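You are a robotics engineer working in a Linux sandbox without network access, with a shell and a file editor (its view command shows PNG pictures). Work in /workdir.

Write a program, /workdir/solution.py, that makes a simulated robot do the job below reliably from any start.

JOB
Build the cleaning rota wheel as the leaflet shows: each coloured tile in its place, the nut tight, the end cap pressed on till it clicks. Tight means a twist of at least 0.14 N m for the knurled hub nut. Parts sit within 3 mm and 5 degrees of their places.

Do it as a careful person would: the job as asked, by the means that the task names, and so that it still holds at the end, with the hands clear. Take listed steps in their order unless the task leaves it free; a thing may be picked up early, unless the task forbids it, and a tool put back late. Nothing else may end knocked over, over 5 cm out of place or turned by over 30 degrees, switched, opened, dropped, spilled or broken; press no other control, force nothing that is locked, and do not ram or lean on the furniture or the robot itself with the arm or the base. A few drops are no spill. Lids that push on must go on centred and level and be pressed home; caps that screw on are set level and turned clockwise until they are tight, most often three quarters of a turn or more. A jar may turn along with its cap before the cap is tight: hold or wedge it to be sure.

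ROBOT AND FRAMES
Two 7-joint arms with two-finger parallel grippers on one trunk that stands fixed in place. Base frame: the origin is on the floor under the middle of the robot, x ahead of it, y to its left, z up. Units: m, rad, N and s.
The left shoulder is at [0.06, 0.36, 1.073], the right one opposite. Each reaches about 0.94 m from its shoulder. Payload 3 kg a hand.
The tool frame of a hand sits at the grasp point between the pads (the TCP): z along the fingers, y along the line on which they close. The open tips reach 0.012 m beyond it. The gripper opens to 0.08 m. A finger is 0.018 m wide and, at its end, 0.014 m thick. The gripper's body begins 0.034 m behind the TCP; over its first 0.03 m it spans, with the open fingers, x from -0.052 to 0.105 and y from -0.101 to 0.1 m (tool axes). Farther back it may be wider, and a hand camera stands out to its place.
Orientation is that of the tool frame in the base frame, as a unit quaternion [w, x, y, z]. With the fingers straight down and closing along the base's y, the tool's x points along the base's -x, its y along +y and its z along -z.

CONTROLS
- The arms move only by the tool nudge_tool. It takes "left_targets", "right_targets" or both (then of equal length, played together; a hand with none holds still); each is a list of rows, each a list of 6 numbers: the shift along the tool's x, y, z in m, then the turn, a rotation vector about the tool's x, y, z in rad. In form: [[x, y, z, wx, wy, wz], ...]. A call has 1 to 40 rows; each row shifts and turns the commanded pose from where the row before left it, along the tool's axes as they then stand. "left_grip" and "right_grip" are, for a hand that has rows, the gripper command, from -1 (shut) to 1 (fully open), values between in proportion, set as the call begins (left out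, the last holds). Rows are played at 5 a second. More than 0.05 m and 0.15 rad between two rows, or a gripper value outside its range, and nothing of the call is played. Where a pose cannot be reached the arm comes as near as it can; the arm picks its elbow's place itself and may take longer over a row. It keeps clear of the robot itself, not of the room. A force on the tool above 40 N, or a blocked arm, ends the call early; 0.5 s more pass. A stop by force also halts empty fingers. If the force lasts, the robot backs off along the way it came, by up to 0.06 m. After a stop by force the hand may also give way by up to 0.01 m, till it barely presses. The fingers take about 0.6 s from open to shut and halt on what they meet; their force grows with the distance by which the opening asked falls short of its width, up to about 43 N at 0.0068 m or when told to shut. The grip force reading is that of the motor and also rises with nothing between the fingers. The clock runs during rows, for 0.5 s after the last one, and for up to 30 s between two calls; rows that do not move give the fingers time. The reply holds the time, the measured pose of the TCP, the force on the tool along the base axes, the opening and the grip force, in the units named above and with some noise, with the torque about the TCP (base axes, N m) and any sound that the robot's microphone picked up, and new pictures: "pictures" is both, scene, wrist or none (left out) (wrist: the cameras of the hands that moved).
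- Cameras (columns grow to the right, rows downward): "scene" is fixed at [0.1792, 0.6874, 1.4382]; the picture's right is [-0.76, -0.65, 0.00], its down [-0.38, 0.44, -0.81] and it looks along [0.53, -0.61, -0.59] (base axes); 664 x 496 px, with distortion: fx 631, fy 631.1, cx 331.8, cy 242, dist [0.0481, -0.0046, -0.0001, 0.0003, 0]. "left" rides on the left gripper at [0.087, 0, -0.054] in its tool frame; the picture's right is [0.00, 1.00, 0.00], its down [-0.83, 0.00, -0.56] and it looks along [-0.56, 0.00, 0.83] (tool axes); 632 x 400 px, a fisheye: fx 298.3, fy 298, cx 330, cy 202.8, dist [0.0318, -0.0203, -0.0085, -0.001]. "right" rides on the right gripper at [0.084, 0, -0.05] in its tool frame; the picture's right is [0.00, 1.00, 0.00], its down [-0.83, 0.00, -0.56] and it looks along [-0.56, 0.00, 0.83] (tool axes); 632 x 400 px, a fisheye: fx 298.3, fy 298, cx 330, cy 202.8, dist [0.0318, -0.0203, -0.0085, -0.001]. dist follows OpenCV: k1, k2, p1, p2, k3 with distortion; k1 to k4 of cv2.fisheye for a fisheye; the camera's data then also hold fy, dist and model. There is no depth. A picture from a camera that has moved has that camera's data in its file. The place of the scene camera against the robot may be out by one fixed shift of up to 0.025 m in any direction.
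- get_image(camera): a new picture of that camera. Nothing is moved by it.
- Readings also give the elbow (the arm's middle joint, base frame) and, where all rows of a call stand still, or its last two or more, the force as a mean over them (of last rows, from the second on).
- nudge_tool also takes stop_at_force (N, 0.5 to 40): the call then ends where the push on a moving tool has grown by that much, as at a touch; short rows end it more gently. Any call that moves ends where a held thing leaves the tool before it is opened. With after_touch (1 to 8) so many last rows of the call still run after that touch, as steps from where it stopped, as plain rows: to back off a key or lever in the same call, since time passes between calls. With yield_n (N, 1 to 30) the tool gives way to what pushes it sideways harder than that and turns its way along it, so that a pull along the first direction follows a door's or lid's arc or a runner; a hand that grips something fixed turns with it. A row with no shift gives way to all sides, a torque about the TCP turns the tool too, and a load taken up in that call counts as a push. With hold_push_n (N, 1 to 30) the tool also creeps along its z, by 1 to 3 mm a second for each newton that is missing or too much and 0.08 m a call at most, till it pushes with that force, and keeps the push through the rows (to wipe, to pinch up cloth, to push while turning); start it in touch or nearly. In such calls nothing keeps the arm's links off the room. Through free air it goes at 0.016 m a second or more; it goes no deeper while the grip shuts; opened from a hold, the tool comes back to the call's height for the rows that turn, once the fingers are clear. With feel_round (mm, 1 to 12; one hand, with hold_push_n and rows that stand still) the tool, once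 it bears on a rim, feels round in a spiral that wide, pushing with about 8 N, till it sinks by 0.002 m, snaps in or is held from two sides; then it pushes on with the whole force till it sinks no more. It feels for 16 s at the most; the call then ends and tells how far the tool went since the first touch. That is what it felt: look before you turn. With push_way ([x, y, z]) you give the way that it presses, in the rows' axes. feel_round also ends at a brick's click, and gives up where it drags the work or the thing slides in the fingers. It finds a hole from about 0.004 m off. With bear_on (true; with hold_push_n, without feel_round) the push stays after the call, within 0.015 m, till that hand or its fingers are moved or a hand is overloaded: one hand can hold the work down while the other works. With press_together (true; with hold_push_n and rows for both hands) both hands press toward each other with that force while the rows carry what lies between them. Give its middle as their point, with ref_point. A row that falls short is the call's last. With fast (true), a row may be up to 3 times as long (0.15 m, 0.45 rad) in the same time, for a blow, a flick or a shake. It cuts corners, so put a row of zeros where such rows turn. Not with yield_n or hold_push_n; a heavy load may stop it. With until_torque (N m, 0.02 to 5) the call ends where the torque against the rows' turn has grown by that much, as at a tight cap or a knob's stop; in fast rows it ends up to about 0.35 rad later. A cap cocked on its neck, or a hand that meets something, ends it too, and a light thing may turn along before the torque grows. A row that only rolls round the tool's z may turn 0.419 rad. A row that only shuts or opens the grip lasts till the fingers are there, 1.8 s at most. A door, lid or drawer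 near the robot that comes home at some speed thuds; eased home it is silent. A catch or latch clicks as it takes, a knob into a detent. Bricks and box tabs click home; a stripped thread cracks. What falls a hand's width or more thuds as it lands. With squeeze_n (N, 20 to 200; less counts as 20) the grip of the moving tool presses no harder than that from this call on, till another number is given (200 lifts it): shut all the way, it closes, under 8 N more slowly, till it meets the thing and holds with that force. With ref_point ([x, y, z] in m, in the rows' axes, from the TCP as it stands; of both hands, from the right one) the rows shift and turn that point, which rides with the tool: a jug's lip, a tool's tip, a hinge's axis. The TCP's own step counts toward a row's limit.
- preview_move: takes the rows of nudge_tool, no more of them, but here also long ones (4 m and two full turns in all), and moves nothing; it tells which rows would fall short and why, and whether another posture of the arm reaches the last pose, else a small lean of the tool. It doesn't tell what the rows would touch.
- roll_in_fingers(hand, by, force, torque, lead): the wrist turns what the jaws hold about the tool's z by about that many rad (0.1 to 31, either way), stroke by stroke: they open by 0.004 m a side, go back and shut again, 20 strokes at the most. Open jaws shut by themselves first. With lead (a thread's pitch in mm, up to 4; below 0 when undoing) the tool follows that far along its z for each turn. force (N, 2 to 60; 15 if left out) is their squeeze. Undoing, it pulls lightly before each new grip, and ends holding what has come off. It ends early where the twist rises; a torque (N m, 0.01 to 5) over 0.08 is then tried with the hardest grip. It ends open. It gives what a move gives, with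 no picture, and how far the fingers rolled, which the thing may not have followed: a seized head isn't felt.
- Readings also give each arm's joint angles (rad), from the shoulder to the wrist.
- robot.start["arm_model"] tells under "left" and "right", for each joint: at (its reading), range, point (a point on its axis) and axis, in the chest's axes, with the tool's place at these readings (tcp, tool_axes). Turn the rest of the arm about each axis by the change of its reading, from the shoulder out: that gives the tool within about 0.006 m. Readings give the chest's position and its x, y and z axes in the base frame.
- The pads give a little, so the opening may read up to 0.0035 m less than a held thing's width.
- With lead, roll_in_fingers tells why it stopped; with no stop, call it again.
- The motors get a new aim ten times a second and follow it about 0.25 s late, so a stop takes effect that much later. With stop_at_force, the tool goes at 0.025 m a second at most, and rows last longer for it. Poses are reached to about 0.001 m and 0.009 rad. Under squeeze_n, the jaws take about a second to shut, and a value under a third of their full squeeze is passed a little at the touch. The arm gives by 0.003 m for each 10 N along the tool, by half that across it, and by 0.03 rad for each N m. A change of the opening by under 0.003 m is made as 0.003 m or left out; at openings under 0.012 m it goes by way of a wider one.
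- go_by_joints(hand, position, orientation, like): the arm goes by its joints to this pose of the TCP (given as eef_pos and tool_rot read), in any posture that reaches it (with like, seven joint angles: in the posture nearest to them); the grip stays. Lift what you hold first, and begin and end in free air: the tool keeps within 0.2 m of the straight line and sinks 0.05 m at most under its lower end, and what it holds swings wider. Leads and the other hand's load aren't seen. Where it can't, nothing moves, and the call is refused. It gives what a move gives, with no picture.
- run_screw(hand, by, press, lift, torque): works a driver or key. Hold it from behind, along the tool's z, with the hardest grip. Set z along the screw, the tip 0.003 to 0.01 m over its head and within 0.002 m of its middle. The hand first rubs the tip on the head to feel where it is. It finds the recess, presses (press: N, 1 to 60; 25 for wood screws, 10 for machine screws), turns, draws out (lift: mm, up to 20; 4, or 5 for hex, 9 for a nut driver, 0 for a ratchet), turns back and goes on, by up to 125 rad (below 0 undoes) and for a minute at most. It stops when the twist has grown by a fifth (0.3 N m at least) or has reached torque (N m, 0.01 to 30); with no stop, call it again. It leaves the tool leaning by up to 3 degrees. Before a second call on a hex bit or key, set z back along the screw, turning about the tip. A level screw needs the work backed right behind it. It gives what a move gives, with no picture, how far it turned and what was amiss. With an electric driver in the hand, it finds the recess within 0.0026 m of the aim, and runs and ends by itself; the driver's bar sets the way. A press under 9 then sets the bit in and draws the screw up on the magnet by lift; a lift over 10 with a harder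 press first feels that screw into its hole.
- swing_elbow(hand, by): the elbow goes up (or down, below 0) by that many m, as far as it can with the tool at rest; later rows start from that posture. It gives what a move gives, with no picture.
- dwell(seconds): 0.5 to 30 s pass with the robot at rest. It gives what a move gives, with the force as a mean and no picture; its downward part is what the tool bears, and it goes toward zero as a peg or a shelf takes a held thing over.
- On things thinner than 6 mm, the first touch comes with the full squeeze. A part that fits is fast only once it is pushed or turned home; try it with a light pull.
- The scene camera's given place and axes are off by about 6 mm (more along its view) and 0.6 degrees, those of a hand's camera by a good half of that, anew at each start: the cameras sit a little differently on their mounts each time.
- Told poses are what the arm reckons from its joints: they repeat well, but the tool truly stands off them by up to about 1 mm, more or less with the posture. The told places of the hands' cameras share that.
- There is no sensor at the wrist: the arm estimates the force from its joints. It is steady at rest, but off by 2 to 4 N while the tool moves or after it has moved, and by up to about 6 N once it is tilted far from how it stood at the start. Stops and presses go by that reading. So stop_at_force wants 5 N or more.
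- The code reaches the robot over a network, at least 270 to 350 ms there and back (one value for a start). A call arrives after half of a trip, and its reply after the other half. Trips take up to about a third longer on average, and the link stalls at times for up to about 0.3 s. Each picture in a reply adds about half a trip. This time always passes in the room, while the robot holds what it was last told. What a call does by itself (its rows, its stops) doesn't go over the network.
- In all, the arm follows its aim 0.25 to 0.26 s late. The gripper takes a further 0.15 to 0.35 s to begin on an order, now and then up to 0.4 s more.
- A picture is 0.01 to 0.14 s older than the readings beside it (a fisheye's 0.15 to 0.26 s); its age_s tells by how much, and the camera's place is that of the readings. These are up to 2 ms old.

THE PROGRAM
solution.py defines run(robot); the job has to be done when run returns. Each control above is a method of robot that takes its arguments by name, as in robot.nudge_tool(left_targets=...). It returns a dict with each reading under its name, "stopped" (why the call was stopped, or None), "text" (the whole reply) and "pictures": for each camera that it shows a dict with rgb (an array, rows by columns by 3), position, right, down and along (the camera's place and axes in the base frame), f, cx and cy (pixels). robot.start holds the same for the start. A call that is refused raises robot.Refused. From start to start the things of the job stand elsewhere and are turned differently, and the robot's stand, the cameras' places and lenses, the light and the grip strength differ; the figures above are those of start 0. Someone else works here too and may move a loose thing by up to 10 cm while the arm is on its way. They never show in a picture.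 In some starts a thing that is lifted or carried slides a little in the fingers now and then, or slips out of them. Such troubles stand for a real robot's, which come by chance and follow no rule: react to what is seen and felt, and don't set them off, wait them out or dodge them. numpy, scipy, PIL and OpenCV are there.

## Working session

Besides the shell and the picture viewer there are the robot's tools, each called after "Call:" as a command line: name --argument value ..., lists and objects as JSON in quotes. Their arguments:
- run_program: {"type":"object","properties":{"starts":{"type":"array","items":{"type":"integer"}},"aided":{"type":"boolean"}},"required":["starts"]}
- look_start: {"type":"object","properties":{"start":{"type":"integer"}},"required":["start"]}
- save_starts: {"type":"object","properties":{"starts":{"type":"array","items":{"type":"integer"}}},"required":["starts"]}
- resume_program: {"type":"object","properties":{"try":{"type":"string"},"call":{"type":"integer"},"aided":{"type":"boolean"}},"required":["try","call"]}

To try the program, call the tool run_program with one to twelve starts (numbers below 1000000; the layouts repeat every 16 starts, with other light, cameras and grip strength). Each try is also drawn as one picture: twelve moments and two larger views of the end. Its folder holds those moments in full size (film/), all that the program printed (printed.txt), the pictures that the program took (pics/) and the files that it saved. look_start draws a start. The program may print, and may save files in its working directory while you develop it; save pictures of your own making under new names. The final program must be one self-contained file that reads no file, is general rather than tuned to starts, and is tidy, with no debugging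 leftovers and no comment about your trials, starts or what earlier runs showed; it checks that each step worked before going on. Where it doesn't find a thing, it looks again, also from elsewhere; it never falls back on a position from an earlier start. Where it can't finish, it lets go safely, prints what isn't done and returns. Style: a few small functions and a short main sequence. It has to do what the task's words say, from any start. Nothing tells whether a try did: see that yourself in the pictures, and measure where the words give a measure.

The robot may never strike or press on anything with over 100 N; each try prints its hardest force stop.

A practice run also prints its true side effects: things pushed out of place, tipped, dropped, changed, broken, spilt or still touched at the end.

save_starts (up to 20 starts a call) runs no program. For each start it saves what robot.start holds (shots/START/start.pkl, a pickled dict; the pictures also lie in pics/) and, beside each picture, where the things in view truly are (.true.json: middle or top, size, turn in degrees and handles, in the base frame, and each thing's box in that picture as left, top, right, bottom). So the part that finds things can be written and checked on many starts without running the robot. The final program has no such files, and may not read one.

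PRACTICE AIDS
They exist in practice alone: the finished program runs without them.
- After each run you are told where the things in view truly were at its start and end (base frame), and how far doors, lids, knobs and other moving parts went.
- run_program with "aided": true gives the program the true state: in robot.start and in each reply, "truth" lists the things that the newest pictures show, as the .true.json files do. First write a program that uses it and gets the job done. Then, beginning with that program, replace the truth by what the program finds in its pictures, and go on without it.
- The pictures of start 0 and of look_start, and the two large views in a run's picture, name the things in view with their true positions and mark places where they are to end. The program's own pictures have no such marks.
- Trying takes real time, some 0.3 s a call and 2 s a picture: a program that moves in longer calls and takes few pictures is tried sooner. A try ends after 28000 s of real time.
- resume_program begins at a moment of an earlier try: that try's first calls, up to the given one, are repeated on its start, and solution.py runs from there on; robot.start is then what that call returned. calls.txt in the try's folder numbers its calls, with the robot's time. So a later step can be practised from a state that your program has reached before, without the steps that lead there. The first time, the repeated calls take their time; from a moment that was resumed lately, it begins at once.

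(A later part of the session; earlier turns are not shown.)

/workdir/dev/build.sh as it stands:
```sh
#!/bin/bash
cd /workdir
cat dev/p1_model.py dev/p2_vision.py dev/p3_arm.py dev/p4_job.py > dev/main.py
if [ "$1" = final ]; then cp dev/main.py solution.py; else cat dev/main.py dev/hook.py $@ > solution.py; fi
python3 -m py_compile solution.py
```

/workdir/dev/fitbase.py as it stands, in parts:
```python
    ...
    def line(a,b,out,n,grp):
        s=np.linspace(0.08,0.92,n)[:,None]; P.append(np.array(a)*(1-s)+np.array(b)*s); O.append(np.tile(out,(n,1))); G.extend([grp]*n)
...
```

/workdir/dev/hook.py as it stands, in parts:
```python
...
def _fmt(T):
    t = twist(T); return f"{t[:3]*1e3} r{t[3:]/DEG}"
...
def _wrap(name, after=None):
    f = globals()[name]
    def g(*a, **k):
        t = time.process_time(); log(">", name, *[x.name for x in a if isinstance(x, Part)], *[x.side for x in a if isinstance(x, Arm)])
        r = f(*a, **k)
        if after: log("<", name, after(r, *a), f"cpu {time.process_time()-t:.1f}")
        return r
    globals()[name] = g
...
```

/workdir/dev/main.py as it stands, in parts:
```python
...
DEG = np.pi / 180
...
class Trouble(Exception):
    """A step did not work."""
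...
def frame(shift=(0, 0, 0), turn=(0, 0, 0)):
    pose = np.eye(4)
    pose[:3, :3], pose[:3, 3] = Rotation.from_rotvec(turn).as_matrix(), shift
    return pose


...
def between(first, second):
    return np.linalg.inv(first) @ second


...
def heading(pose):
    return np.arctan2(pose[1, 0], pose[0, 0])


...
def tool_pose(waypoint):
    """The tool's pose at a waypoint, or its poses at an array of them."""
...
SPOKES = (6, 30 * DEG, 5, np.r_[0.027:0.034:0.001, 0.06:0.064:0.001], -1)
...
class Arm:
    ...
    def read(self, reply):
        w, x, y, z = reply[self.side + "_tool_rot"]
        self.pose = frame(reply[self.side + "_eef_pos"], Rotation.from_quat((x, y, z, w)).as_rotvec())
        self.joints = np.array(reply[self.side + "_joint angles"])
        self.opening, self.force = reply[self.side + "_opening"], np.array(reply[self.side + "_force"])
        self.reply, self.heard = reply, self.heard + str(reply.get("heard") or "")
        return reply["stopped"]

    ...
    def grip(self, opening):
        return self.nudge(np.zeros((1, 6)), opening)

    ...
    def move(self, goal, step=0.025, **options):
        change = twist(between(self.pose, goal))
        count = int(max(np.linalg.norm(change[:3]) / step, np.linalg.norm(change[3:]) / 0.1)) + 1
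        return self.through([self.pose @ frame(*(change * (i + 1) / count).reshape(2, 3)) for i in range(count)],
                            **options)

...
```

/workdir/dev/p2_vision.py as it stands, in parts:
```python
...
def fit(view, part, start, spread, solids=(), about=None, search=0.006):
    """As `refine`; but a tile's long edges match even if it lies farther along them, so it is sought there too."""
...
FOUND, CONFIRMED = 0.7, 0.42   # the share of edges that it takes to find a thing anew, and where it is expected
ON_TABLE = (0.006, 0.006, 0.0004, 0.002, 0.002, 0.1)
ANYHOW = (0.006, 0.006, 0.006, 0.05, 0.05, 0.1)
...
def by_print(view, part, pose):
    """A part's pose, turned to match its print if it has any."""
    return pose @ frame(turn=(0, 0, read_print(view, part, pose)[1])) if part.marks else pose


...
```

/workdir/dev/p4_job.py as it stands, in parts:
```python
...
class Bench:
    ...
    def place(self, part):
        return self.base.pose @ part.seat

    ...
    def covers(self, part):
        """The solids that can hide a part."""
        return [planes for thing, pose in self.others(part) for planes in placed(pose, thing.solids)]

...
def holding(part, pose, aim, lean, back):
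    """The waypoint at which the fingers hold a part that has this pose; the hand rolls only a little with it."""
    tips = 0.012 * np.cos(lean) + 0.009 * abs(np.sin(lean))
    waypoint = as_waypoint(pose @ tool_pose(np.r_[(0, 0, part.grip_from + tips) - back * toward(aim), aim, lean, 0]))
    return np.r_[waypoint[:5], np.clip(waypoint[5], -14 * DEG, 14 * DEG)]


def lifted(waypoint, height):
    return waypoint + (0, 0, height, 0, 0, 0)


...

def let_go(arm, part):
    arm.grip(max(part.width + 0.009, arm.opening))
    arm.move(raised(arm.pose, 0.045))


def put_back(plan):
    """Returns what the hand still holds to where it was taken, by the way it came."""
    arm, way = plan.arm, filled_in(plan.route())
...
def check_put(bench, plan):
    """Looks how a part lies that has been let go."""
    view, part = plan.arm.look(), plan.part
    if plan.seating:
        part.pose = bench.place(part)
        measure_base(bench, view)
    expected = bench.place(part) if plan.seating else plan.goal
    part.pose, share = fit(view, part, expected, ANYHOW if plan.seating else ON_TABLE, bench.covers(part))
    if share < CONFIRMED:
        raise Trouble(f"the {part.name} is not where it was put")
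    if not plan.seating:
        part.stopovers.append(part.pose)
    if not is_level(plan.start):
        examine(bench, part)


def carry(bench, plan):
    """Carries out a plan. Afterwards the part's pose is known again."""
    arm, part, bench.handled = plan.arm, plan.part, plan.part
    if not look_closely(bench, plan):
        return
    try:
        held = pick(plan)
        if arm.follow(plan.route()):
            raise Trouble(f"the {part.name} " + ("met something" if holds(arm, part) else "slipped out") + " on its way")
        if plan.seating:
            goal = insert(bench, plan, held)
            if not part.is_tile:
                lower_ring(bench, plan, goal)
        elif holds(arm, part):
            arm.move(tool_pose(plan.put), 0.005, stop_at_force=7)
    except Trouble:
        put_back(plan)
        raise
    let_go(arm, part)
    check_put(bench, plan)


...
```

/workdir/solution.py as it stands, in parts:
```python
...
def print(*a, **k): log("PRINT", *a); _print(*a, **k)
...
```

```bash
cd /workdir; python3 - <<'EOF'
p='dev/p4_job.py'; s=open(p).read()
old='''    part.pose, share = fit(view, part, expected, ANYHOW if plan.seating else ON_TABLE, bench.covers(part))
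    if share < CONFIRMED:
        raise Trouble(f"the {part.name} is not where it was put")
'''
new='''    pose, share = fit(view, part, expected, ANYHOW if plan.seating else ON_TABLE, bench.covers(part))
    part.pose = by_print(view, part, pose)
    if share < CONFIRMED:
        raise Trouble(f"the {part.name} is not where it was put")
'''
assert old in s; s=s.replace(old,new)
old='''def carry(bench, plan):
'''
new='''def square_up(bench, plan):
    """Takes hold again of a printed ring that has come down turned on the post, and turns it into line."""
    arm, part = plan.arm, plan.part
    for _ in range(3):
        seat = bench.place(part)
        askew = heading(between(seat, part.pose))
        if abs(askew) < 2.2 * DEG or not in_place(bench, part):
            return
        if not arm.move(tool_pose(lifted(holding(part, seat, *plan.grasp[1:]), 0.001)), 0.005, stop_at_force=8):
            arm.grip(0)
            arm.move(seat @ frame((0, 0, 0.001), (0, 0, -askew)) @ between(seat, arm.pose), stop_at_force=10)
        let_go(arm, part)
        check_put(bench, plan)


def carry(bench, plan):
'''
assert old in s; s=s.replace(old,new)
old='''    let_go(arm, part)
    check_put(bench, plan)


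def in_place'''
new='''    let_go(arm, part)
    check_put(bench, plan)
    if plan.seating and part.marks:
        square_up(bench, plan)


def in_place'''
assert old in s; s=s.replace(old,new)
open(p,'w').write(s)
EOF
cat dev/resume.py dev/embed.py
cat > dev/askew.py <<'EOF'

_line_up = line_up
def line_up(bench, plan, held):
    goal, middle = _line_up(bench, plan, held)
    if plan.part.marks:
        seat = bench.place(plan.part)
        goal = seat @ frame(turn=(0, 0, _ASKEW * DEG * (1 if plan.part.marks is SPOKES else -1))) @ between(seat, goal)
    return goal, middle
_wrap('square_up', lambda r, b, plan: _fmt(between(b.place(plan.part), plan.part.pose)))
EOF
(python3 dev/embed.py 31:61 244; echo "_COUNT=99; _ASKEW=7") > /tmp/s.py; dev/build.sh /tmp/s.py dev/askew.py dev/resume.py
```

```text
def _run(robot):
    bench = Bench(robot); _restore(bench, _S)
    bench.facing = heading(bench.base.pose)
    for a in bench.arms: a.parked = False
    for part in bench.loose()[:_COUNT]:
        persist(bench, mount, part)
    for arm in bench.arms: arm.park()
"""python3 dev/embed.py run[:start] statecall -> prints a line defining _S"""
import sys,glob,pickle,base64
r=sys.argv[1].split(':')
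p=glob.glob(f'/workdir/runs/{int(r[0]):03d}_start'+(r[1] if len(r)>1 else '*'))[0]+f'/state{sys.argv[2]}.pkl'
print("import base64\n_S=pickle.loads(base64.b64decode(%r))"%base64.b64encode(open(p,'rb').read()).decode())
```

```bash
cd /workdir; (python3 dev/embed.py 31:61 244; echo "_COUNT=2; _ASKEW=7") > /tmp/s.py; dev/build.sh /tmp/s.py dev/askew.py dev/resume.py
```

```text
(no output)
```

Call:
resume_program --try "runs/031_start61" --call 244

```text
start 61: the program ran to its end; ended at 616 s after 49 calls; force stops 0; side effects: none; picture: runs/032_start61/film.png
truly, at the start (base frame, m): rota base middle [0.69, 0.065, 0.79], turned -90.0 degrees; red chore tile middle [0.785, 0.296, 0.748], turned -96.0 degrees; yellow chore tile middle [0.559, 0.292, 0.748], turned -93.0 degrees; blue chore tile middle [0.696, -0.193, 0.748], turned -89.0 degrees; orange chore tile middle [0.78, -0.164, 0.748], turned -87.0 degrees; green chore tile middle [0.666, 0.325, 0.748], turned -91.0 degrees; purple chore tile middle [0.59, -0.203, 0.748], turned -107.0 degrees; spacer bush middle [0.857, -0.043, 0.749], turned -107.0 degrees; room number wheel middle [0.924, 0.359, 0.749], turned -73.0 degrees; week disc middle [0.829, -0.282, 0.746], turned -107.0 degrees; brass collar middle [0.723, 0.284, 0.745], turned -104.0 degrees; knurled hub nut middle [0.714, -0.292, 0.748], turned -78.0 degrees; end cap middle [0.582, -0.301, 0.748], turned -115.0 degrees
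truly, at the end (base frame, m): rota base middle [0.66, 0.051, 0.79], turned -89.0 degrees; red chore tile middle [0.59, 0.05, 0.762], turned -89.0 degrees; yellow chore tile middle [0.632, -0.021, 0.762], turned -29.0 degrees; blue chore tile middle [0.715, -0.019, 0.762], turned 31.0 degrees; orange chore tile middle [0.755, 0.053, 0.762], turned 91.0 degrees; green chore tile middle [0.713, 0.123, 0.762], turned 151.0 degrees; purple chore tile middle [0.63, 0.122, 0.762], turned -149.0 degrees; room number wheel middle [0.673, 0.052, 0.781], turned -89.0 degrees; week disc middle [0.673, 0.052, 0.797], turned -89.0 degrees; brass collar middle [0.723, 0.284, 0.745], turned -104.0 degrees; knurled hub nut middle [0.714, -0.292, 0.748], turned -78.0 degrees; end cap middle [0.582, -0.301, 0.748], turned -115.0 degrees
```

```bash
cd /workdir; cut -c1-210 runs/032_start61/log.txt; python3 dev/t_disc2.py runs/032_start61 2>&1 | tail -5
```

```text
[0] > mount room number wheel
[0] > best_plan room number wheel
[0] < best_plan left take [0.92 0.36 0.76] aim 17->1 lean 35->35 roll 0 back 0.004 open 0.051 lift 0.04 seating True goal [0.67 0.05] cost 1.4 q [ 0.09  0.99 -0.13  1.17 -0.23  0.42 -2.61] cpu 0.2
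[1]   . nudge r 5  t=513.5 [0.6688, 0.0492, 0.9301] F [-1.5, 1.4, -1.0] op 0.0478  
[2]   . go_by r 0  t=518.4 [0.3998, -0.3603, 1.0398] F [-1.2, -0.2, 0.7] op 0.0478 ('q', [0.023, -0.628, -0.026, 2.751, -0.012, 1.018, 0.012]) 
[3]   . go_by l 0  t=522.5 [0.9213, 0.3609, 0.9298] F [0.3, 2.2, 0.6] op 0.0302 ('q', [0.084, 0.958, -0.115, 1.171, -0.234, 0.447, -2.616]) 
[4]   . nudge l 5  t=524.4 [0.9204, 0.3616, 0.8131] F [0.8, 1.2, -0.6] op 0.0302  
[5]   . nudge l 1 {'left_grip': 0.275} t=525.9 [0.9203, 0.3615, 0.8127] F [1.2, 1.5, -1.2] op 0.0512  
[6]   fit#1 room number wheel share=1.00 at [923.19 359.82 739.81] h=17.7 tilt=0.1 change [-2.31 -2.1   0.01] r[ 0.04 -0.05  0.63]
[7]   . nudge l 2  t=528.6 [0.9199, 0.3585, 0.7836] F [1.0, 2.0, -2.5] op 0.0512  
[8]   . nudge l 5 {'stop_at_force': 9} t=530.5 [0.9187, 0.3591, 0.763] F [-0.3, -0.2, -0.7] op 0.0512  
[9]   . nudge l 1 {'left_grip': -1.0} t=532.4 [0.9188, 0.3589, 0.7628] F [-0.9, 0.2, -1.3] op 0.0332  
[10]   . nudge l 26  t=538.5 [0.668, 0.0519, 0.8745] F [0.4, 1.1, -0.4] op 0.0332  
[10] > insert
[11]   fit#2 room number wheel share=0.95 at [672.03  51.93 851.63] h=0.7 tilt=0.4 change [-0.16  0.51  0.21] r[ 0.06 -0.16 -0.03] held [-9.52 -0.51 21.14]
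[11]   fit#3 base share=0.94 at [672.15  52.44 740.15] h=0.9 tilt=0.1 change [-0.12  1.03 -0.06] r[ 0.03 -0.07  0.22]
[12]   . nudge l 2 {'stop_at_force': 10} t=541.0 [0.6684, 0.0512, 0.8673] F [0.9, -1.0, -0.7] op 0.0332  
[13]   . nudge l 5 {'stop_at_force': 6} t=542.9 [0.6679, 0.0518, 0.8578] F [1.8, -0.9, -0.5] op 0.0332  
[13] < insert <class 'numpy.ndarray'> cpu 0.1
[14]   . nudge l 16 {'stop_at_force': 8} t=545.3 [0.6679, 0.0514, 0.8359] F [2.5, 0.4, -0.2] op 0.0332  stopped in row 8 (left hand): the force on the tool changed by as much as was asked; the commanded pose no
[15]   . nudge l 3 {'hold_push_n': 5, 'feel_round': 2, 'push_way': [-0.570218170726219, 0.0006480615658486094, 0.821493041838975]} t=552.1 [0.6676, 0.0512, 0.7948] F [-0.3, 0.6, 0.9] op 0.0332  the left tool we
[16]   . nudge l 1 {'left_grip': 0.1} t=553.6 [0.6677, 0.0513, 0.7948] F [0.4, 0.3, 0.5] op 0.0442  
[17]   . nudge l 2  t=554.8 [0.6673, 0.0514, 0.8394] F [2.3, 0.8, -0.5] op 0.0442  
[18]   fit#4 base share=1.00 at [672.21  52.37 740.12] h=0.9 tilt=0.1 change [ 0.06 -0.07 -0.03] r[ 0.02 -0.03  0.  ]
[18]   fit#5 room number wheel share=1.00 at [672.51  52.36 771.79] h=1.5 tilt=0.2 change [ 0.31 -0.04 -0.33] r[-0.04  0.23  0.56]
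[18] > square_up
[18] in_place room number wheel True [ 0.31 -0.04 -0.33] r[-0.03  0.24  6.62]
[19]   . nudge l 9 {'stop_at_force': 8} t=558.8 [0.668, 0.0522, 0.7968] F [-0.5, 0.5, 0.6] op 0.0442  
[20]   . nudge l 1 {'left_grip': -1.0} t=560.7 [0.668, 0.0521, 0.797] F [-0.5, 0.3, 2.8] op 0.033  
[21]   . nudge l 2 {'stop_at_force': 10} t=562.0 [0.6677, 0.0523, 0.797] F [1.9, 1.6, 0.6] op 0.033  
[22]   . nudge l 1 {'left_grip': 0.1} t=563.4 [0.6678, 0.0525, 0.7969] F [1.8, 1.7, 0.1] op 0.044  
[23]   . nudge l 2  t=564.9 [0.6686, 0.0527, 0.8427] F [-0.2, -0.9, -1.8] op 0.044  
[24]   fit#6 base share=1.00 at [672.07  52.79 740.28] h=0.9 tilt=0.1 change [-0.14  0.43  0.16] r[ 0.01  0.   -0.  ]
[24]   fit#7 room number wheel share=1.00 at [672.24  52.97 771.96] h=1.0 tilt=0.3 change [ 0.18  0.15 -0.31] r[0.23 0.25 0.07]
[24] < square_up [ 0.18  0.15 -0.31] r[ 0.23  0.25 -0.21] cpu 0.1
[24] in_place room number wheel True [ 0.18  0.15 -0.31] r[ 0.23  0.25 -0.21]
[24] < mount checkpoint 24 cpu 0.5
[24] > mount week disc
[24] > best_plan week disc
[24] < best_plan right take [ 0.83 -0.29  0.76] aim 69->91 lean 40->40 roll 0 back 0.004 open 0.071 lift 0.04 seating True goal [0.67 0.05] cost 0.3 q [ 0.06  0.81 -0.1   1.38  0.96  0.93  1.34] cpu 0.2
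[25]   . nudge l 4  t=568.0 [0.6689, 0.0531, 0.9294] F [1.5, 0.4, -0.9] op 0.044  
[26]   . go_by l 0  t=571.7 [0.4202, 0.5195, 1.0399] F [-0.1, -0.2, 0.2] op 0.044 ('q', [-0.375, -0.433, -0.042, 2.601, -0.017, 0.977, -0.398]) 
[27]   . go_by r 0  t=575.1 [0.8286, -0.2857, 0.9307] F [-1.7, -0.4, -1.5] op 0.0478 ('q', [0.066, 0.773, -0.112, 1.382, 0.946, 0.953, 1.368]) 
[28]   . nudge r 5  t=577.0 [0.8283, -0.2858, 0.8064] F [-0.6, -0.1, -1.6] op 0.0478  
[29]   . nudge r 1 {'right_grip': 0.77} t=578.5 [0.8283, -0.2855, 0.8065] F [-0.7, 0.0, -1.3] op 0.0708  
[30]   fit#8 week disc share=1.00 at [ 829.54 -282.05  740.24] h=-20.8 tilt=0.0 change [-0.64 -0.66  0.33] r[-0.01 -0.01 -0.  ]
[31]   . nudge r 2  t=581.0 [0.8289, -0.2866, 0.7793] F [-1.6, -0.6, 0.0] op 0.0708  
[32]   . nudge r 5 {'stop_at_force': 9} t=582.9 [0.828, -0.2862, 0.756] F [-0.4, -0.3, -0.6] op 0.0708  
[33]   . nudge r 1 {'right_grip': -1.0} t=584.9 [0.8281, -0.2862, 0.7563] F [-0.3, -0.2, -0.5] op 0.0528  
[34]   . nudge r 23  t=590.3 [0.6727, 0.0485, 0.8699] F [-0.6, -0.5, -2.2] op 0.0528  
[34] > insert
[35]   fit#9 week disc share=0.98 at [673.2   52.48 854.03] h=0.9 tilt=0.3 change [ 0.64 -0.49  0.29] r[ 0.01 -0.16  0.08] held [-7.2   0.64 14.56]
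[35]   fit#10 base share=1.00 at [672.29  51.56 740.17] h=0.7 tilt=0.1 change [ 0.2  -1.23 -0.11] r[-0.01  0.01 -0.19]
[36]   . nudge r 2 {'stop_at_force': 10} t=592.9 [0.6713, 0.048, 0.8597] F [-0.2, -0.3, -1.3] op 0.0528  
[37]   . nudge r 5 {'stop_at_force': 6} t=594.7 [0.6711, 0.0479, 0.8512] F [-0.5, -0.7, -1.6] op 0.0528  
[37] < insert <class 'numpy.ndarray'> cpu 0.1
[38]   . nudge r 11 {'stop_at_force': 8} t=597.8 [0.6713, 0.047, 0.8081] F [-0.4, -0.1, -0.2] op 0.0528  
[39]   . nudge r 1 {'right_grip': 0.595} t=599.2 [0.6711, 0.047, 0.8081] F [-0.7, 0.5, -0.3] op 0.064  
[40]   . nudge r 2  t=600.5 [0.6701, 0.0465, 0.8526] F [-0.8, -0.2, -1.7] op 0.064  
[41]   fit#11 base share=1.00 at [672.15  51.49 740.3 ] h=0.7 tilt=0.1 change [-0.14 -0.08  0.13] r[0.01 0.02 0.01]
[41]   fit#12 week disc share=1.00 at [671.91  51.09 790.48] h=0.7 tilt=0.5 change [-0.28 -0.44 -0.82] r[-0.42  0.02 -0.  ]
[41] > square_up
[41] in_place week disc True [-0.28 -0.44 -0.82] r[-0.42 -0.   -7.46]
[42]   . nudge r 9 {'stop_at_force': 8} t=604.4 [0.6725, 0.0471, 0.8098] F [-1.3, -0.7, -1.4] op 0.064  
[43]   . nudge r 1 {'right_grip': -1.0} t=606.4 [0.6724, 0.0472, 0.8103] F [-1.1, -0.5, -1.2] op 0.0522  
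[44]   . nudge r 2 {'stop_at_force': 10} t=607.7 [0.673, 0.0475, 0.8103] F [-0.4, -1.2, -1.6] op 0.0522  
[45]   . nudge r 1 {'right_grip': 0.595} t=609.1 [0.6732, 0.0476, 0.8115] F [0.0, -0.7, -1.6] op 0.0642  
[46]   . nudge r 2  t=610.4 [0.6732, 0.0478, 0.8553] F [-0.4, 0.7, -1.3] op 0.0642  
[47]   fit#13 base share=1.00 at [672.52  51.64 740.42] h=0.7 tilt=0.1 change [0.37 0.15 0.12] r[-0.01  0.01 -0.01]
[47]   fit#14 week disc share=1.00 at [672.83  51.16 790.72] h=0.7 tilt=0.0 change [ 0.27 -0.55 -0.7 ] r[ 0.04 -0.04  0.  ]
[47] < square_up [ 0.27 -0.55 -0.7 ] r[ 0.04 -0.04 -0.83] cpu 0.1
[47] in_place week disc True [ 0.27 -0.55 -0.7 ] r[ 0.04 -0.04 -0.83]
[47] < mount checkpoint 47 cpu 0.5
[48]   . nudge r 3  t=613.1 [0.6729, 0.0476, 0.9294] F [-0.6, -0.2, -1.0] op 0.0642  
[49]   . go_by r 0  t=616.2 [0.3998, -0.3603, 1.0398] F [-1.0, 1.4, -0.5] op 0.0642 ('q', [0.026, -0.63, -0.026, 2.751, -0.017, 1.016, 0.016]) 
[49] END cpu 1.782716882
week disc
61 pick err   0.1 (moved 1) | hand   0.2(0.06) sh 0.98 slid 0.9 | put  -7.5(0.07)
room number wheel
61 pick err   0.2 (moved 1) | hand  -0.1(0.01) sh 0.95 slid 0.6 | put   6.6(0.01)
```

```bash
cd /workdir; dev/build.sh final; wc -l solution.py; grep -n "open(\|pickle\|import \|print(\|truth\|start [0-9]\|TODO\|debug" solution.py; echo; grep -n "#" solution.py | grep -v "^[0-9]*:# ---" | cut -c1-190; python3 -m pyflakes solution.py 2>&1 | head; awk 'length>125' solution.py | wc -l
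python3 - <<'EOF'
import ast,re
s=open('/workdir/solution.py').read(); t=ast.parse(s)
for n in ast.walk(t):
    if isinstance(n,(ast.FunctionDef,ast.ClassDef)) and len(re.findall(r'\b'+n.name+r'\b',s))<2 and not n.name.startswith('__'): print('unused',n.name)
print(sorted(((n.end_lineno-n.lineno+1,n.name) for n in ast.walk(t) if isinstance(n,ast.FunctionDef)),reverse=True)[:6])
EOF
```

```text
1559 solution.py
6:import functools
7:import itertools
9:import cv2
10:import numpy as np
11:from scipy.ndimage import median_filter
12:from scipy.optimize import differential_evolution, least_squares
13:from scipy.spatial import ConvexHull
14:from scipy.spatial.transform import Rotation
556:    return by_print(view, part, part.pose_about(middle, twist(best)[3:]))
566:def read_print(view, part, pose):
577:def by_print(view, part, pose):
579:    return pose @ frame(turn=(0, 0, read_print(view, part, pose)[1])) if part.marks else pose
593:    return seen if read_print(views[best], part, seen)[0] > 0.02 else unseen
973:                part.pose = by_print(views[-1], part, pose) if share > FOUND and bench.could_rest(part, pose) else None
1183:    part.pose = by_print(view, part, pose)
1210:            return between(view.tool, by_print(view, part, pose))
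1280:    part.pose = by_print(view, part, pose)
1462:            print(f"{trouble}; looking again")
1557:        print(f"Stopped because {trouble}. Not done: {', '.join(undone)}.")

17:TABLE = 0.74                                   # height of the table's top
18:TABLE_X, TABLE_Y = (0.50, 1.06), (-0.55, 0.62)  # the stretch of it that is searched; a wall bounds the right
19:PLATE, RIB, POST = 0.014, 0.0198, 0.101        # heights on the rota base
20:SHOULDER = 0.073                               # where the post widens below its thread
21:NUT_LOOSE, NUT_TIGHT, PITCH = 0.081, 0.0735, 1.25   # the nut's height where the thread takes it and when tight; mm a turn
22:TORQUE = 0.3                                   # N m: twice what counts as tight
23:NEAR = np.array([0.67, 0.05])                  # with its post here, all of the base is in reach
24:FARTHEST = 0.755                               # up to this x the hands reach the post from above
186:# Print that repeats round a part: how often, the bearing of one mark, the most degrees that it spans, its radii,
187:# and whether it is light (1) or dark (-1)
200:        self.grip_from = 0.0075 if self.height > 0.017 or self.is_tile else 0.002   # the fingertips stay above this
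208:        self.turns = range(0, 360, 8) if self.is_tile else [0]   # the headings in which it is sought
209:        self.mottled = []                                        # where its colour tells nothing
210:        self.domed = False                                       # closed on top, which blends into its side
212:        self.stopovers = []                                      # where it has been laid down on its way
467:FOUND, CONFIRMED = 0.7, 0.42   # the share of edges that it takes to find a thing anew, and where it is expected
596:FREE_AIR = TABLE + 0.19   # the fingertips clear everything on the table from here up
607:        self.lane = lane   # the span of y that is free for the elbow, the wrist and the hand
793:        self.stand, self.facing = NEAR, 0.0   # where the base's post stood at first, and the base's heading then
794:        self.handled = None                   # the part that a hand went for last
917:        base.pose = guess   # the parts that are in place go with it
1335:    depth = max(0.004, 9e-5 / part.radius)   # a picture tells a ring's height by its size, so coarsely for a small one
python3.13: No module named pyflakes
0
[(32, 'refine'), (24, 'survey'), (24, 'find_edges'), (22, 'carry'), (21, 'tighten'), (20, 'sight_base')]
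```

Call:
run_program --starts '[71,72,73,74,75,76,77,78,79,80,81,82]'

```text
start 71: the program ran to its end; ended at 1090 s after 412 calls; force stops 0; side effects: none; picture: runs/033_start71/film.png
truly, at the start (base frame, m): rota base middle [0.711, 0.041, 0.79], turned -82.0 degrees; red chore tile middle [0.767, 0.328, 0.748], turned -69.0 degrees; yellow chore tile middle [0.592, 0.325, 0.748], turned -55.0 degrees; blue chore tile middle [0.688, -0.193, 0.748], turned -77.0 degrees; orange chore tile middle [0.785, -0.183, 0.748], turned -89.0 degrees; green chore tile middle [0.686, 0.305, 0.748], turned -90.0 degrees; purple chore tile middle [0.581, -0.201, 0.748], turned -98.0 degrees; spacer bush middle [0.861, -0.141, 0.749], turned -97.0 degrees; room number wheel middle [0.92, 0.379, 0.749], turned -121.0 degrees; week disc middle [0.852, -0.23, 0.746], turned -90.0 degrees; brass collar middle [0.774, 0.234, 0.745], turned -63.0 degrees; knurled hub nut middle [0.746, -0.329, 0.748], turned -93.0 degrees; end cap middle [0.643, -0.3, 0.748], turned -79.0 degrees
truly, at the end (base frame, m): rota base middle [0.71, 0.041, 0.79], turned -83.0 degrees; red chore tile middle [0.641, 0.032, 0.762], turned -82.0 degrees; yellow chore tile middle [0.691, -0.034, 0.762], turned -23.0 degrees; blue chore tile middle [0.773, -0.023, 0.762], turned 38.0 degrees; orange chore tile middle [0.804, 0.053, 0.762], turned 97.0 degrees; green chore tile middle [0.753, 0.118, 0.762], turned 157.0 degrees; purple chore tile middle [0.673, 0.107, 0.762], turned -142.0 degrees; room number wheel middle [0.723, 0.042, 0.781], turned -142.0 degrees; week disc middle [0.723, 0.043, 0.797], turned -85.0 degrees; brass collar middle [0.723, 0.042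, 0.808], turned -64.0 degrees; knurled hub nut middle [0.722, 0.042, 0.822], turned -87.0 degrees; end cap middle [0.722, 0.042, 0.841], turned -87.0 degrees
the red tile slipped out on its way; looking again
the orange tile slipped out on its way; looking again

start 72: the program ran to its end; ended at 1062 s after 422 calls; force stops 0; side effects: none; picture: runs/033_start72/film.png
truly, at the start (base frame, m): rota base middle [0.76, 0.057, 0.79], turned -98.0 degrees; red chore tile middle [0.773, 0.282, 0.748], turned -97.0 degrees; yellow chore tile middle [0.586, 0.314, 0.748], turned -95.0 degrees; blue chore tile middle [0.676, -0.193, 0.748], turned -89.0 degrees; orange chore tile middle [0.744, -0.173, 0.748], turned -93.0 degrees; green chore tile middle [0.669, 0.298, 0.748], turned -92.0 degrees; purple chore tile middle [0.569, -0.182, 0.748], turned -80.0 degrees; spacer bush middle [0.824, -0.143, 0.749], turned -99.0 degrees; room number wheel middle [0.812, 0.425, 0.749], turned -90.0 degrees; week disc middle [0.828, -0.235, 0.746], turned -81.0 degrees; brass collar middle [0.856, 0.255, 0.745], turned -103.0 degrees; knurled hub nut middle [0.756, -0.311, 0.748], turned -102.0 degrees; end cap middle [0.706, -0.291, 0.748], turned -111.0 degrees
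truly, at the end (base frame, m): rota base middle [0.738, 0.061, 0.79], turned -106.0 degrees; red chore tile middle [0.671, 0.08, 0.762], turned -106.0 degrees; yellow chore tile middle [0.69, 0.0, 0.762], turned -46.0 degrees; blue chore tile middle [0.769, -0.023, 0.762], turned 14.0 degrees; orange chore tile middle [0.829, 0.033, 0.762], turned 74.0 degrees; green chore tile middle [0.809, 0.114, 0.762], turned 134.0 degrees; purple chore tile middle [0.73, 0.137, 0.762], turned -166.0 degrees; room number wheel middle [0.75, 0.057, 0.781], turned -106.0 degrees; week disc middle [0.75, 0.057, 0.797], turned -107.0 degrees; brass collar middle [0.75, 0.057, 0.808], turned -109.0 degrees; knurled hub nut middle [0.75, 0.057, 0.822], turned -85.0 degrees; end cap middle [0.75, 0.057, 0.841], turned -120.0 degrees
the yellow tile is not where it was; looking again
the hub nut slipped out on its way; looking again

start 73: the program ran to its end; ended at 1021 s after 384 calls; force stops 0; side effects: none; picture: runs/033_start73/film.png
truly, at the start (base frame, m): rota base middle [0.682, 0.052, 0.79], turned -85.0 degrees; red chore tile middle [0.774, 0.302, 0.748], turned -101.0 degrees; yellow chore tile middle [0.573, 0.294, 0.748], turned -83.0 degrees; blue chore tile middle [0.692, -0.199, 0.748], turned -88.0 degrees; orange chore tile middle [0.771, -0.182, 0.748], turned -105.0 degrees; green chore tile middle [0.682, 0.318, 0.748], turned -77.0 degrees; purple chore tile middle [0.588, -0.215, 0.748], turned -92.0 degrees; spacer bush middle [0.856, -0.137, 0.749], turned -80.0 degrees; room number wheel middle [0.937, 0.36, 0.749], turned -58.0 degrees; week disc middle [0.857, -0.247, 0.746], turned -80.0 degrees; brass collar middle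 [0.855, 0.212, 0.745], turned -65.0 degrees; knurled hub nut middle [0.73, -0.341, 0.748], turned -93.0 degrees; end cap middle [0.637, -0.331, 0.748], turned -124.0 degrees
truly, at the end (base frame, m): rota base middle [0.707, 0.099, 0.79], turned -88.0 degrees; red chore tile middle [0.637, 0.096, 0.762], turned -88.0 degrees; yellow chore tile middle [0.68, 0.027, 0.762], turned -28.0 degrees; blue chore tile middle [0.762, 0.029, 0.762], turned 32.0 degrees; orange chore tile middle [0.802, 0.101, 0.762], turned 92.0 degrees; green chore tile middle [0.758, 0.172, 0.762], turned 152.0 degrees; purple chore tile middle [0.675, 0.169, 0.762], turned -148.0 degrees; room number wheel middle [0.719, 0.099, 0.781], turned -25.0 degrees; week disc middle [0.719, 0.099, 0.797], turned -86.0 degrees; brass collar middle [0.719, 0.099, 0.808], turned -68.0 degrees; knurled hub nut middle [0.719, 0.099, 0.822], turned -53.0 degrees; end cap middle [0.719, 0.099, 0.841], turned -65.0 degrees

start 74: the program ran to its end; ended at 894 s after 335 calls; force stops 0; side effects: none; picture: runs/033_start74/film.png
truly, at the start (base frame, m): rota base middle [0.761, 0.054, 0.79], turned -101.0 degrees; red chore tile middle [0.757, 0.314, 0.748], turned -86.0 degrees; yellow chore tile middle [0.575, 0.273, 0.748], turned -91.0 degrees; blue chore tile middle [0.674, -0.198, 0.748], turned -90.0 degrees; orange chore tile middle [0.75, -0.191, 0.748], turned -98.0 degrees; green chore tile middle [0.664, 0.296, 0.748], turned -75.0 degrees; purple chore tile middle [0.573, -0.203, 0.748], turned -90.0 degrees; spacer bush middle [0.874, -0.184, 0.749], turned -123.0 degrees; room number wheel middle [0.903, 0.379, 0.749], turned -78.0 degrees; week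 disc middle [0.837, -0.271, 0.746], turned -95.0 degrees; brass collar middle [0.854, 0.253, 0.745], turned -93.0 degrees; knurled hub nut middle [0.745, -0.294, 0.748], turned -101.0 degrees; end cap middle [0.594, -0.32, 0.748], turned -94.0 degrees
truly, at the end (base frame, m): rota base middle [0.742, 0.057, 0.79], turned -111.0 degrees; red chore tile middle [0.676, 0.082, 0.762], turned -111.0 degrees; yellow chore tile middle [0.688, 0.001, 0.762], turned -51.0 degrees; blue chore tile middle [0.765, -0.03, 0.762], turned 9.0 degrees; orange chore tile middle [0.83, 0.022, 0.762], turned 69.0 degrees; green chore tile middle [0.817, 0.104, 0.762], turned 129.0 degrees; purple chore tile middle [0.74, 0.134, 0.762], turned -171.0 degrees; room number wheel middle [0.753, 0.052, 0.781], turned -112.0 degrees; week disc middle [0.753, 0.053, 0.797], turned -113.0 degrees; brass collar middle [0.753, 0.052, 0.808], turned -100.0 degrees; knurled hub nut middle [0.753, 0.052, 0.822], turned -110.0 degrees; end cap middle [0.753, 0.052, 0.841], turned -88.0 degrees

start 75: the program ran to its end; ended at 1154 s after 466 calls; force stops 0; side effects: none; picture: runs/033_start75/film.png
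truly, at the start (base frame, m): rota base middle [0.721, 0.054, 0.79], turned -100.0 degrees; red chore tile middle [0.763, 0.304, 0.748], turned -86.0 degrees; yellow chore tile middle [0.557, 0.3, 0.748], turned -100.0 degrees; blue chore tile middle [0.684, -0.203, 0.748], turned -76.0 degrees; orange chore tile middle [0.762, -0.188, 0.748], turned -93.0 degrees; green chore tile middle [0.648, 0.294, 0.748], turned -81.0 degrees; purple chore tile middle [0.557, -0.186, 0.748], turned -94.0 degrees; spacer bush middle [0.831, -0.185, 0.749], turned -87.0 degrees; room number wheel middle [0.888, 0.37, 0.749], turned -110.0 degrees; week disc middle [0.904, -0.252, 0.746], turned -122.0 degrees; brass collar middle [0.847, 0.244, 0.745], turned -78.0 degrees; knurled hub nut middle [0.792, -0.332, 0.748], turned -123.0 degrees; end cap middle [0.594, -0.273, 0.748], turned -112.0 degrees
truly, at the end (base frame, m): rota base middle [0.719, 0.054, 0.79], turned -103.0 degrees; red chore tile middle [0.65, 0.07, 0.762], turned -103.0 degrees; yellow chore tile middle [0.674, -0.009, 0.762], turned -43.0 degrees; blue chore tile middle [0.754, -0.028, 0.762], turned 17.0 degrees; orange chore tile middle [0.811, 0.032, 0.762], turned 77.0 degrees; green chore tile middle [0.787, 0.112, 0.762], turned 137.0 degrees; purple chore tile middle [0.707, 0.13, 0.762], turned -163.0 degrees; room number wheel middle [0.731, 0.051, 0.781], turned -103.0 degrees; week disc middle [0.73, 0.051, 0.797], turned -103.0 degrees; brass collar middle [0.731, 0.051, 0.808], turned -80.0 degrees; knurled hub nut middle [0.731, 0.051, 0.822], turned -117.0 degrees; end cap middle [0.731, 0.051, 0.842], turned -136.0 degrees
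the blue tile slipped out on its way; looking again
the green tile slipped out on its way; looking again
the brass collar slipped out on its way; looking again

start 76: the program ran to its end; ended at 1025 s after 396 calls; force stops 0; side effects: none; picture: runs/033_start76/film.png
truly, at the start (base frame, m): rota base middle [0.747, 0.05, 0.79], turned -90.0 degrees; red chore tile middle [0.76, 0.284, 0.748], turned -86.0 degrees; yellow chore tile middle [0.6, 0.301, 0.748], turned -94.0 degrees; blue chore tile middle [0.687, -0.2, 0.748], turned -102.0 degrees; orange chore tile middle [0.776, -0.167, 0.748], turned -93.0 degrees; green chore tile middle [0.679, 0.306, 0.748], turned -79.0 degrees; purple chore tile middle [0.562, -0.196, 0.748], turned -88.0 degrees; spacer bush middle [0.848, -0.151, 0.749], turned -74.0 degrees; room number wheel middle [0.887, 0.383, 0.749], turned -81.0 degrees; week disc middle [0.835, -0.282, 0.746], turned -114.0 degrees; brass collar middle [0.896, 0.217, 0.745], turned -59.0 degrees; knurled hub nut middle [0.758, -0.323, 0.748], turned -76.0 degrees; end cap middle [0.602, -0.327, 0.748], turned -69.0 degrees
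truly, at the end (base frame, m): rota base middle [0.74, 0.051, 0.79], turned -88.0 degrees; red chore tile middle [0.67, 0.049, 0.762], turned -89.0 degrees; yellow chore tile middle [0.713, -0.021, 0.762], turned -28.0 degrees; blue chore tile middle [0.796, -0.019, 0.762], turned 32.0 degrees; orange chore tile middle [0.835, 0.054, 0.762], turned 92.0 degrees; green chore tile middle [0.792, 0.124, 0.762], turned 152.0 degrees; purple chore tile middle [0.709, 0.122, 0.762], turned -148.0 degrees; room number wheel middle [0.752, 0.052, 0.781], turned -88.0 degrees; week disc middle [0.752, 0.052, 0.797], turned -88.0 degrees; brass collar middle [0.752, 0.052, 0.808], turned -73.0 degrees; knurled hub nut middle [0.752, 0.051, 0.822], turned -85.0 degrees; end cap middle [0.752, 0.051, 0.841], turned -64.0 degrees
the yellow tile is not where it was; looking again

start 77: the program ran to its end; ended at 1281 s after 523 calls; force stops 0; side effects: none; picture: runs/033_start77/film.png
truly, at the start (base frame, m): rota base middle [0.69, 0.065, 0.79], turned -90.0 degrees; red chore tile middle [0.785, 0.296, 0.748], turned -96.0 degrees; yellow chore tile middle [0.559, 0.292, 0.748], turned -93.0 degrees; blue chore tile middle [0.696, -0.193, 0.748], turned -89.0 degrees; orange chore tile middle [0.78, -0.164, 0.748], turned -87.0 degrees; green chore tile middle [0.666, 0.325, 0.748], turned -91.0 degrees; purple chore tile middle [0.59, -0.203, 0.748], turned -107.0 degrees; spacer bush middle [0.857, -0.043, 0.749], turned -107.0 degrees; room number wheel middle [0.924, 0.359, 0.749], turned -73.0 degrees; week disc middle [0.829, -0.282, 0.746], turned -107.0 degrees; brass collar middle [0.723, 0.284, 0.745], turned -104.0 degrees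; knurled hub nut middle [0.714, -0.292, 0.748], turned -78.0 degrees; end cap middle [0.582, -0.301, 0.748], turned -115.0 degrees
truly, at the end (base frame, m): rota base middle [0.69, 0.064, 0.79], turned -88.0 degrees; red chore tile middle [0.619, 0.06, 0.762], turned -88.0 degrees; yellow chore tile middle [0.663, -0.008, 0.762], turned -28.0 degrees; blue chore tile middle [0.745, -0.005, 0.762], turned 32.0 degrees; orange chore tile middle [0.784, 0.068, 0.762], turned 92.0 degrees; green chore tile middle [0.74, 0.137, 0.762], turned 152.0 degrees; purple chore tile middle [0.658, 0.133, 0.762], turned -148.0 degrees; room number wheel middle [0.702, 0.064, 0.781], turned -88.0 degrees; week disc middle [0.702, 0.064, 0.797], turned -87.0 degrees; brass collar middle [0.702, 0.064, 0.808], turned -105.0 degrees; knurled hub nut middle [0.702, 0.064, 0.822], turned -83.0 degrees; end cap middle [0.702, 0.064, 0.841], turned -122.0 degrees
the yellow tile is not where it was; looking again
the purple tile slipped out on its way; looking again

start 78: the program ran to its end; ended at 917 s after 380 calls; force stops 0; side effects: none; picture: runs/033_start78/film.png
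truly, at the start (base frame, m): rota base middle [0.683, 0.066, 0.79], turned -88.0 degrees; red chore tile middle [0.765, 0.288, 0.748], turned -86.0 degrees; yellow chore tile middle [0.583, 0.316, 0.748], turned -104.0 degrees; blue chore tile middle [0.678, -0.164, 0.748], turned -94.0 degrees; orange chore tile middle [0.771, -0.175, 0.748], turned -90.0 degrees; green chore tile middle [0.678, 0.327, 0.748], turned -73.0 degrees; purple chore tile middle [0.589, -0.174, 0.748], turned -64.0 degrees; spacer bush middle [0.83, -0.172, 0.749], turned -96.0 degrees; room number wheel middle [0.88, 0.354, 0.749], turned -89.0 degrees; week disc middle [0.839, -0.26, 0.746], turned -91.0 degrees; brass collar middle [0.857, 0.209, 0.745], turned -103.0 degrees; knurled hub nut middle [0.732, -0.281, 0.748], turned -96.0 degrees; end cap middle [0.648, -0.296, 0.748], turned -124.0 degrees
truly, at the end (base frame, m): rota base middle [0.68, 0.064, 0.79], turned -88.0 degrees; red chore tile middle [0.61, 0.062, 0.762], turned -88.0 degrees; yellow chore tile middle [0.654, -0.008, 0.762], turned -28.0 degrees; blue chore tile middle [0.736, -0.005, 0.762], turned 32.0 degrees; orange chore tile middle [0.775, 0.068, 0.762], turned 92.0 degrees; green chore tile middle [0.731, 0.138, 0.762], turned 152.0 degrees; purple chore tile middle [0.649, 0.134, 0.762], turned -148.0 degrees; room number wheel middle [0.693, 0.064, 0.781], turned -87.0 degrees; week disc middle [0.693, 0.064, 0.797], turned -91.0 degrees; brass collar middle [0.693, 0.064, 0.808], turned -119.0 degrees; knurled hub nut middle [0.692, 0.065, 0.822], turned -100.0 degrees; end cap middle [0.692, 0.065, 0.841], turned -129.0 degrees

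start 79: the program ran to its end; ended at 865 s after 353 calls; force stops 0; side effects: none; picture: runs/033_start79/film.png
truly, at the start (base frame, m): rota base middle [0.722, 0.051, 0.79], turned -97.0 degrees; red chore tile middle [0.76, 0.293, 0.748], turned -99.0 degrees; yellow chore tile middle [0.602, 0.299, 0.748], turned -107.0 degrees; blue chore tile middle [0.681, -0.208, 0.748], turned -96.0 degrees; orange chore tile middle [0.766, -0.196, 0.748], turned -96.0 degrees; green chore tile middle [0.681, 0.271, 0.748], turned -91.0 degrees; purple chore tile middle [0.601, -0.211, 0.748], turned -105.0 degrees; spacer bush middle [0.835, -0.183, 0.749], turned -97.0 degrees; room number wheel middle [0.937, 0.362, 0.749], turned -88.0 degrees; week disc middle [0.876, -0.258, 0.746], turned -54.0 degrees; brass collar middle [0.837, 0.261, 0.745], turned -90.0 degrees; knurled hub nut middle [0.76, -0.336, 0.748], turned -70.0 degrees; end cap middle [0.683, -0.345, 0.748], turned -113.0 degrees
truly, at the end (base frame, m): rota base middle [0.718, 0.051, 0.79], turned -101.0 degrees; red chore tile middle [0.648, 0.065, 0.762], turned -101.0 degrees; yellow chore tile middle [0.675, -0.013, 0.762], turned -41.0 degrees; blue chore tile middle [0.755, -0.029, 0.762], turned 19.0 degrees; orange chore tile middle [0.81, 0.033, 0.762], turned 79.0 degrees; green chore tile middle [0.783, 0.111, 0.762], turned 139.0 degrees; purple chore tile middle [0.702, 0.127, 0.762], turned -161.0 degrees; room number wheel middle [0.729, 0.049, 0.781], turned -101.0 degrees; week disc middle [0.729, 0.049, 0.797], turned -101.0 degrees; brass collar middle [0.729, 0.049, 0.808], turned -94.0 degrees; knurled hub nut middle [0.729, 0.049, 0.822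], turned -45.0 degrees; end cap middle [0.729, 0.049, 0.841], turned -73.0 degrees

start 80: the program ran to its end; ended at 1011 s after 390 calls; force stops 0; side effects: none; picture: runs/033_start80/film.png
truly, at the start (base frame, m): rota base middle [0.681, 0.038, 0.79], turned -91.0 degrees; red chore tile middle [0.756, 0.269, 0.748], turned -89.0 degrees; yellow chore tile middle [0.597, 0.328, 0.748], turned -118.0 degrees; blue chore tile middle [0.674, -0.193, 0.748], turned -90.0 degrees; orange chore tile middle [0.762, -0.176, 0.748], turned -90.0 degrees; green chore tile middle [0.687, 0.269, 0.748], turned -91.0 degrees; purple chore tile middle [0.593, -0.204, 0.748], turned -102.0 degrees; spacer bush middle [0.853, -0.138, 0.749], turned -113.0 degrees; room number wheel middle [0.884, 0.345, 0.749], turned -83.0 degrees; week disc middle [0.837, -0.287, 0.746], turned -86.0 degrees; brass collar middle [0.862, 0.217, 0.745], turned -108.0 degrees; knurled hub nut middle [0.839, -0.212, 0.748], turned -88.0 degrees; end cap middle [0.572, -0.318, 0.748], turned -55.0 degrees
truly, at the end (base frame, m): rota base middle [0.68, 0.036, 0.79], turned -97.0 degrees; red chore tile middle [0.611, 0.045, 0.762], turned -97.0 degrees; yellow chore tile middle [0.643, -0.031, 0.762], turned -37.0 degrees; blue chore tile middle [0.725, -0.041, 0.762], turned 23.0 degrees; orange chore tile middle [0.774, 0.025, 0.762], turned 83.0 degrees; green chore tile middle [0.741, 0.101, 0.762], turned 143.0 degrees; purple chore tile middle [0.66, 0.11, 0.762], turned -157.0 degrees; room number wheel middle [0.692, 0.035, 0.781], turned -94.0 degrees; week disc middle [0.692, 0.035, 0.797], turned -94.0 degrees; brass collar middle [0.692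, 0.035, 0.808], turned -109.0 degrees; knurled hub nut middle [0.692, 0.035, 0.822], turned -87.0 degrees; end cap middle [0.692, 0.035, 0.841], turned -65.0 degrees
the red tile is not where it was; looking again
the end cap is not where it was; looking again

start 81: the program ran to its end; ended at 1275 s after 513 calls; force stops 0; side effects: none; picture: runs/033_start81/film.png
truly, at the start (base frame, m): rota base middle [0.689, 0.061, 0.79], turned -96.0 degrees; red chore tile middle [0.764, 0.313, 0.748], turned -93.0 degrees; yellow chore tile middle [0.587, 0.285, 0.748], turned -92.0 degrees; blue chore tile middle [0.687, -0.173, 0.748], turned -102.0 degrees; orange chore tile middle [0.772, -0.168, 0.748], turned -75.0 degrees; green chore tile middle [0.696, 0.31, 0.748], turned -89.0 degrees; purple chore tile middle [0.582, -0.167, 0.748], turned -71.0 degrees; spacer bush middle [0.845, -0.134, 0.749], turned -98.0 degrees; room number wheel middle [0.902, 0.369, 0.749], turned -72.0 degrees; week disc middle [0.823, -0.286, 0.746], turned -108.0 degrees; brass collar middle [0.866, 0.107, 0.745], turned -105.0 degrees; knurled hub nut middle [0.733, -0.29, 0.748], turned -117.0 degrees; end cap middle [0.618, -0.334, 0.748], turned -109.0 degrees; leaflet middle [1.027, -0.009, 0.873], turned -98.0 degrees
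truly, at the end (base frame, m): rota base middle [0.686, 0.063, 0.79], turned -100.0 degrees; red chore tile middle [0.617, 0.074, 0.762], turned -100.0 degrees; yellow chore tile middle [0.645, -0.003, 0.762], turned -40.0 degrees; blue chore tile middle [0.726, -0.017, 0.762], turned 20.0 degrees; orange chore tile middle [0.779, 0.047, 0.762], turned 80.0 degrees; green chore tile middle [0.751, 0.124, 0.762], turned 140.0 degrees; purple chore tile middle [0.669, 0.138, 0.762], turned -160.0 degrees; room number wheel middle [0.697, 0.061, 0.781], turned -99.0 degrees; week disc middle [0.698, 0.061, 0.797], turned -99.0 degrees; brass collar middle [0.698, 0.061, 0.808], turned -114.0 degrees; knurled hub nut middle [0.698, 0.061, 0.822], turned -126.0 degrees; end cap middle [0.698, 0.061, 0.841], turned -65.0 degrees
the blue tile is not where it was; looking again
the yellow tile slipped out on its way; looking again
the purple tile slipped out on its way; looking again
the brass collar slipped out on its way; looking again

start 82: the program ran to its end; ended at 1089 s after 436 calls; force stops 0; side effects: none; picture: runs/033_start82/film.png
truly, at the start (base frame, m): rota base middle [0.684, 0.045, 0.79], turned -96.0 degrees; red chore tile middle [0.759, 0.298, 0.748], turned -80.0 degrees; yellow chore tile middle [0.573, 0.277, 0.748], turned -112.0 degrees; blue chore tile middle [0.696, -0.185, 0.748], turned -91.0 degrees; orange chore tile middle [0.767, -0.191, 0.748], turned -86.0 degrees; green chore tile middle [0.681, 0.3, 0.748], turned -84.0 degrees; purple chore tile middle [0.623, -0.192, 0.748], turned -83.0 degrees; spacer bush middle [0.88, -0.112, 0.749], turned -112.0 degrees; room number wheel middle [0.89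, 0.368, 0.749], turned -105.0 degrees; week disc middle [0.849, -0.277, 0.746], turned -97.0 degrees; brass collar middle [0.832, 0.23, 0.745], turned -86.0 degrees; knurled hub nut middle [0.857, -0.183, 0.748], turned -98.0 degrees; end cap middle [0.555, -0.198, 0.748], turned -104.0 degrees
truly, at the end (base frame, m): rota base middle [0.732, 0.07, 0.79], turned -103.0 degrees; red chore tile middle [0.664, 0.086, 0.762], turned -103.0 degrees; yellow chore tile middle [0.688, 0.007, 0.762], turned -43.0 degrees; blue chore tile middle [0.767, -0.012, 0.762], turned 17.0 degrees; orange chore tile middle [0.824, 0.048, 0.762], turned 77.0 degrees; green chore tile middle [0.8, 0.128, 0.762], turned 137.0 degrees; purple chore tile middle [0.719, 0.146, 0.762], turned -163.0 degrees; room number wheel middle [0.745, 0.067, 0.781], turned -103.0 degrees; week disc middle [0.744, 0.068, 0.797], turned -104.0 degrees; brass collar middle [0.744, 0.067, 0.808], turned -78.0 degrees; knurled hub nut middle [0.744, 0.067, 0.822], turned -93.0 degrees; end cap middle [0.744, 0.067, 0.841], turned -126.0 degrees
the purple tile slipped out on its way; looking again
the brass collar slipped out on its way; looking again
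```

```bash
cd /workdir; ls runs/033_start71 runs/033_start71/film | head -40; ls runs/033_start71/pics | head -5; ls runs/033_start71/pics | wc -l; grep -n "roll_in" runs/033_start71/calls.txt | cut -c1-400; tail -12 runs/033_start71/calls.txt | cut -c1-300
```

```text
runs/033_start71:
calls.txt
film
film.png
pics
printed.txt
solution.py

runs/033_start71/film:
00_0s.png
01_38s.png
02_62s.png
03_105s.png
04_153s.png
05_219s.png
06_317s.png
07_442s.png
08_613s.png
09_809s.png
10_968s.png
11_1090s.png
000_left.json
000_left.png
000_right.json
000_right.png
000_scene.json
168
376:376 904.5 s roll_in_fingers
377:377 968.3 s roll_in_fingers
378:378 1018.4 s roll_in_fingers
379:379 1031.6 s roll_in_fingers
401 1071.3 s nudge_tool
402 1073.1 s nudge_tool
403 1074.2 s nudge_tool
404 1076.3 s nudge_tool
405 1077.8 s nudge_tool
406 1078.9 s nudge_tool
407 1079.9 s nudge_tool
408 1081.0 s nudge_tool
409 1083.5 s nudge_tool
410 1084.9 s nudge_tool
411 1086.4 s nudge_tool
412 1090.2 s go_by_joints
```

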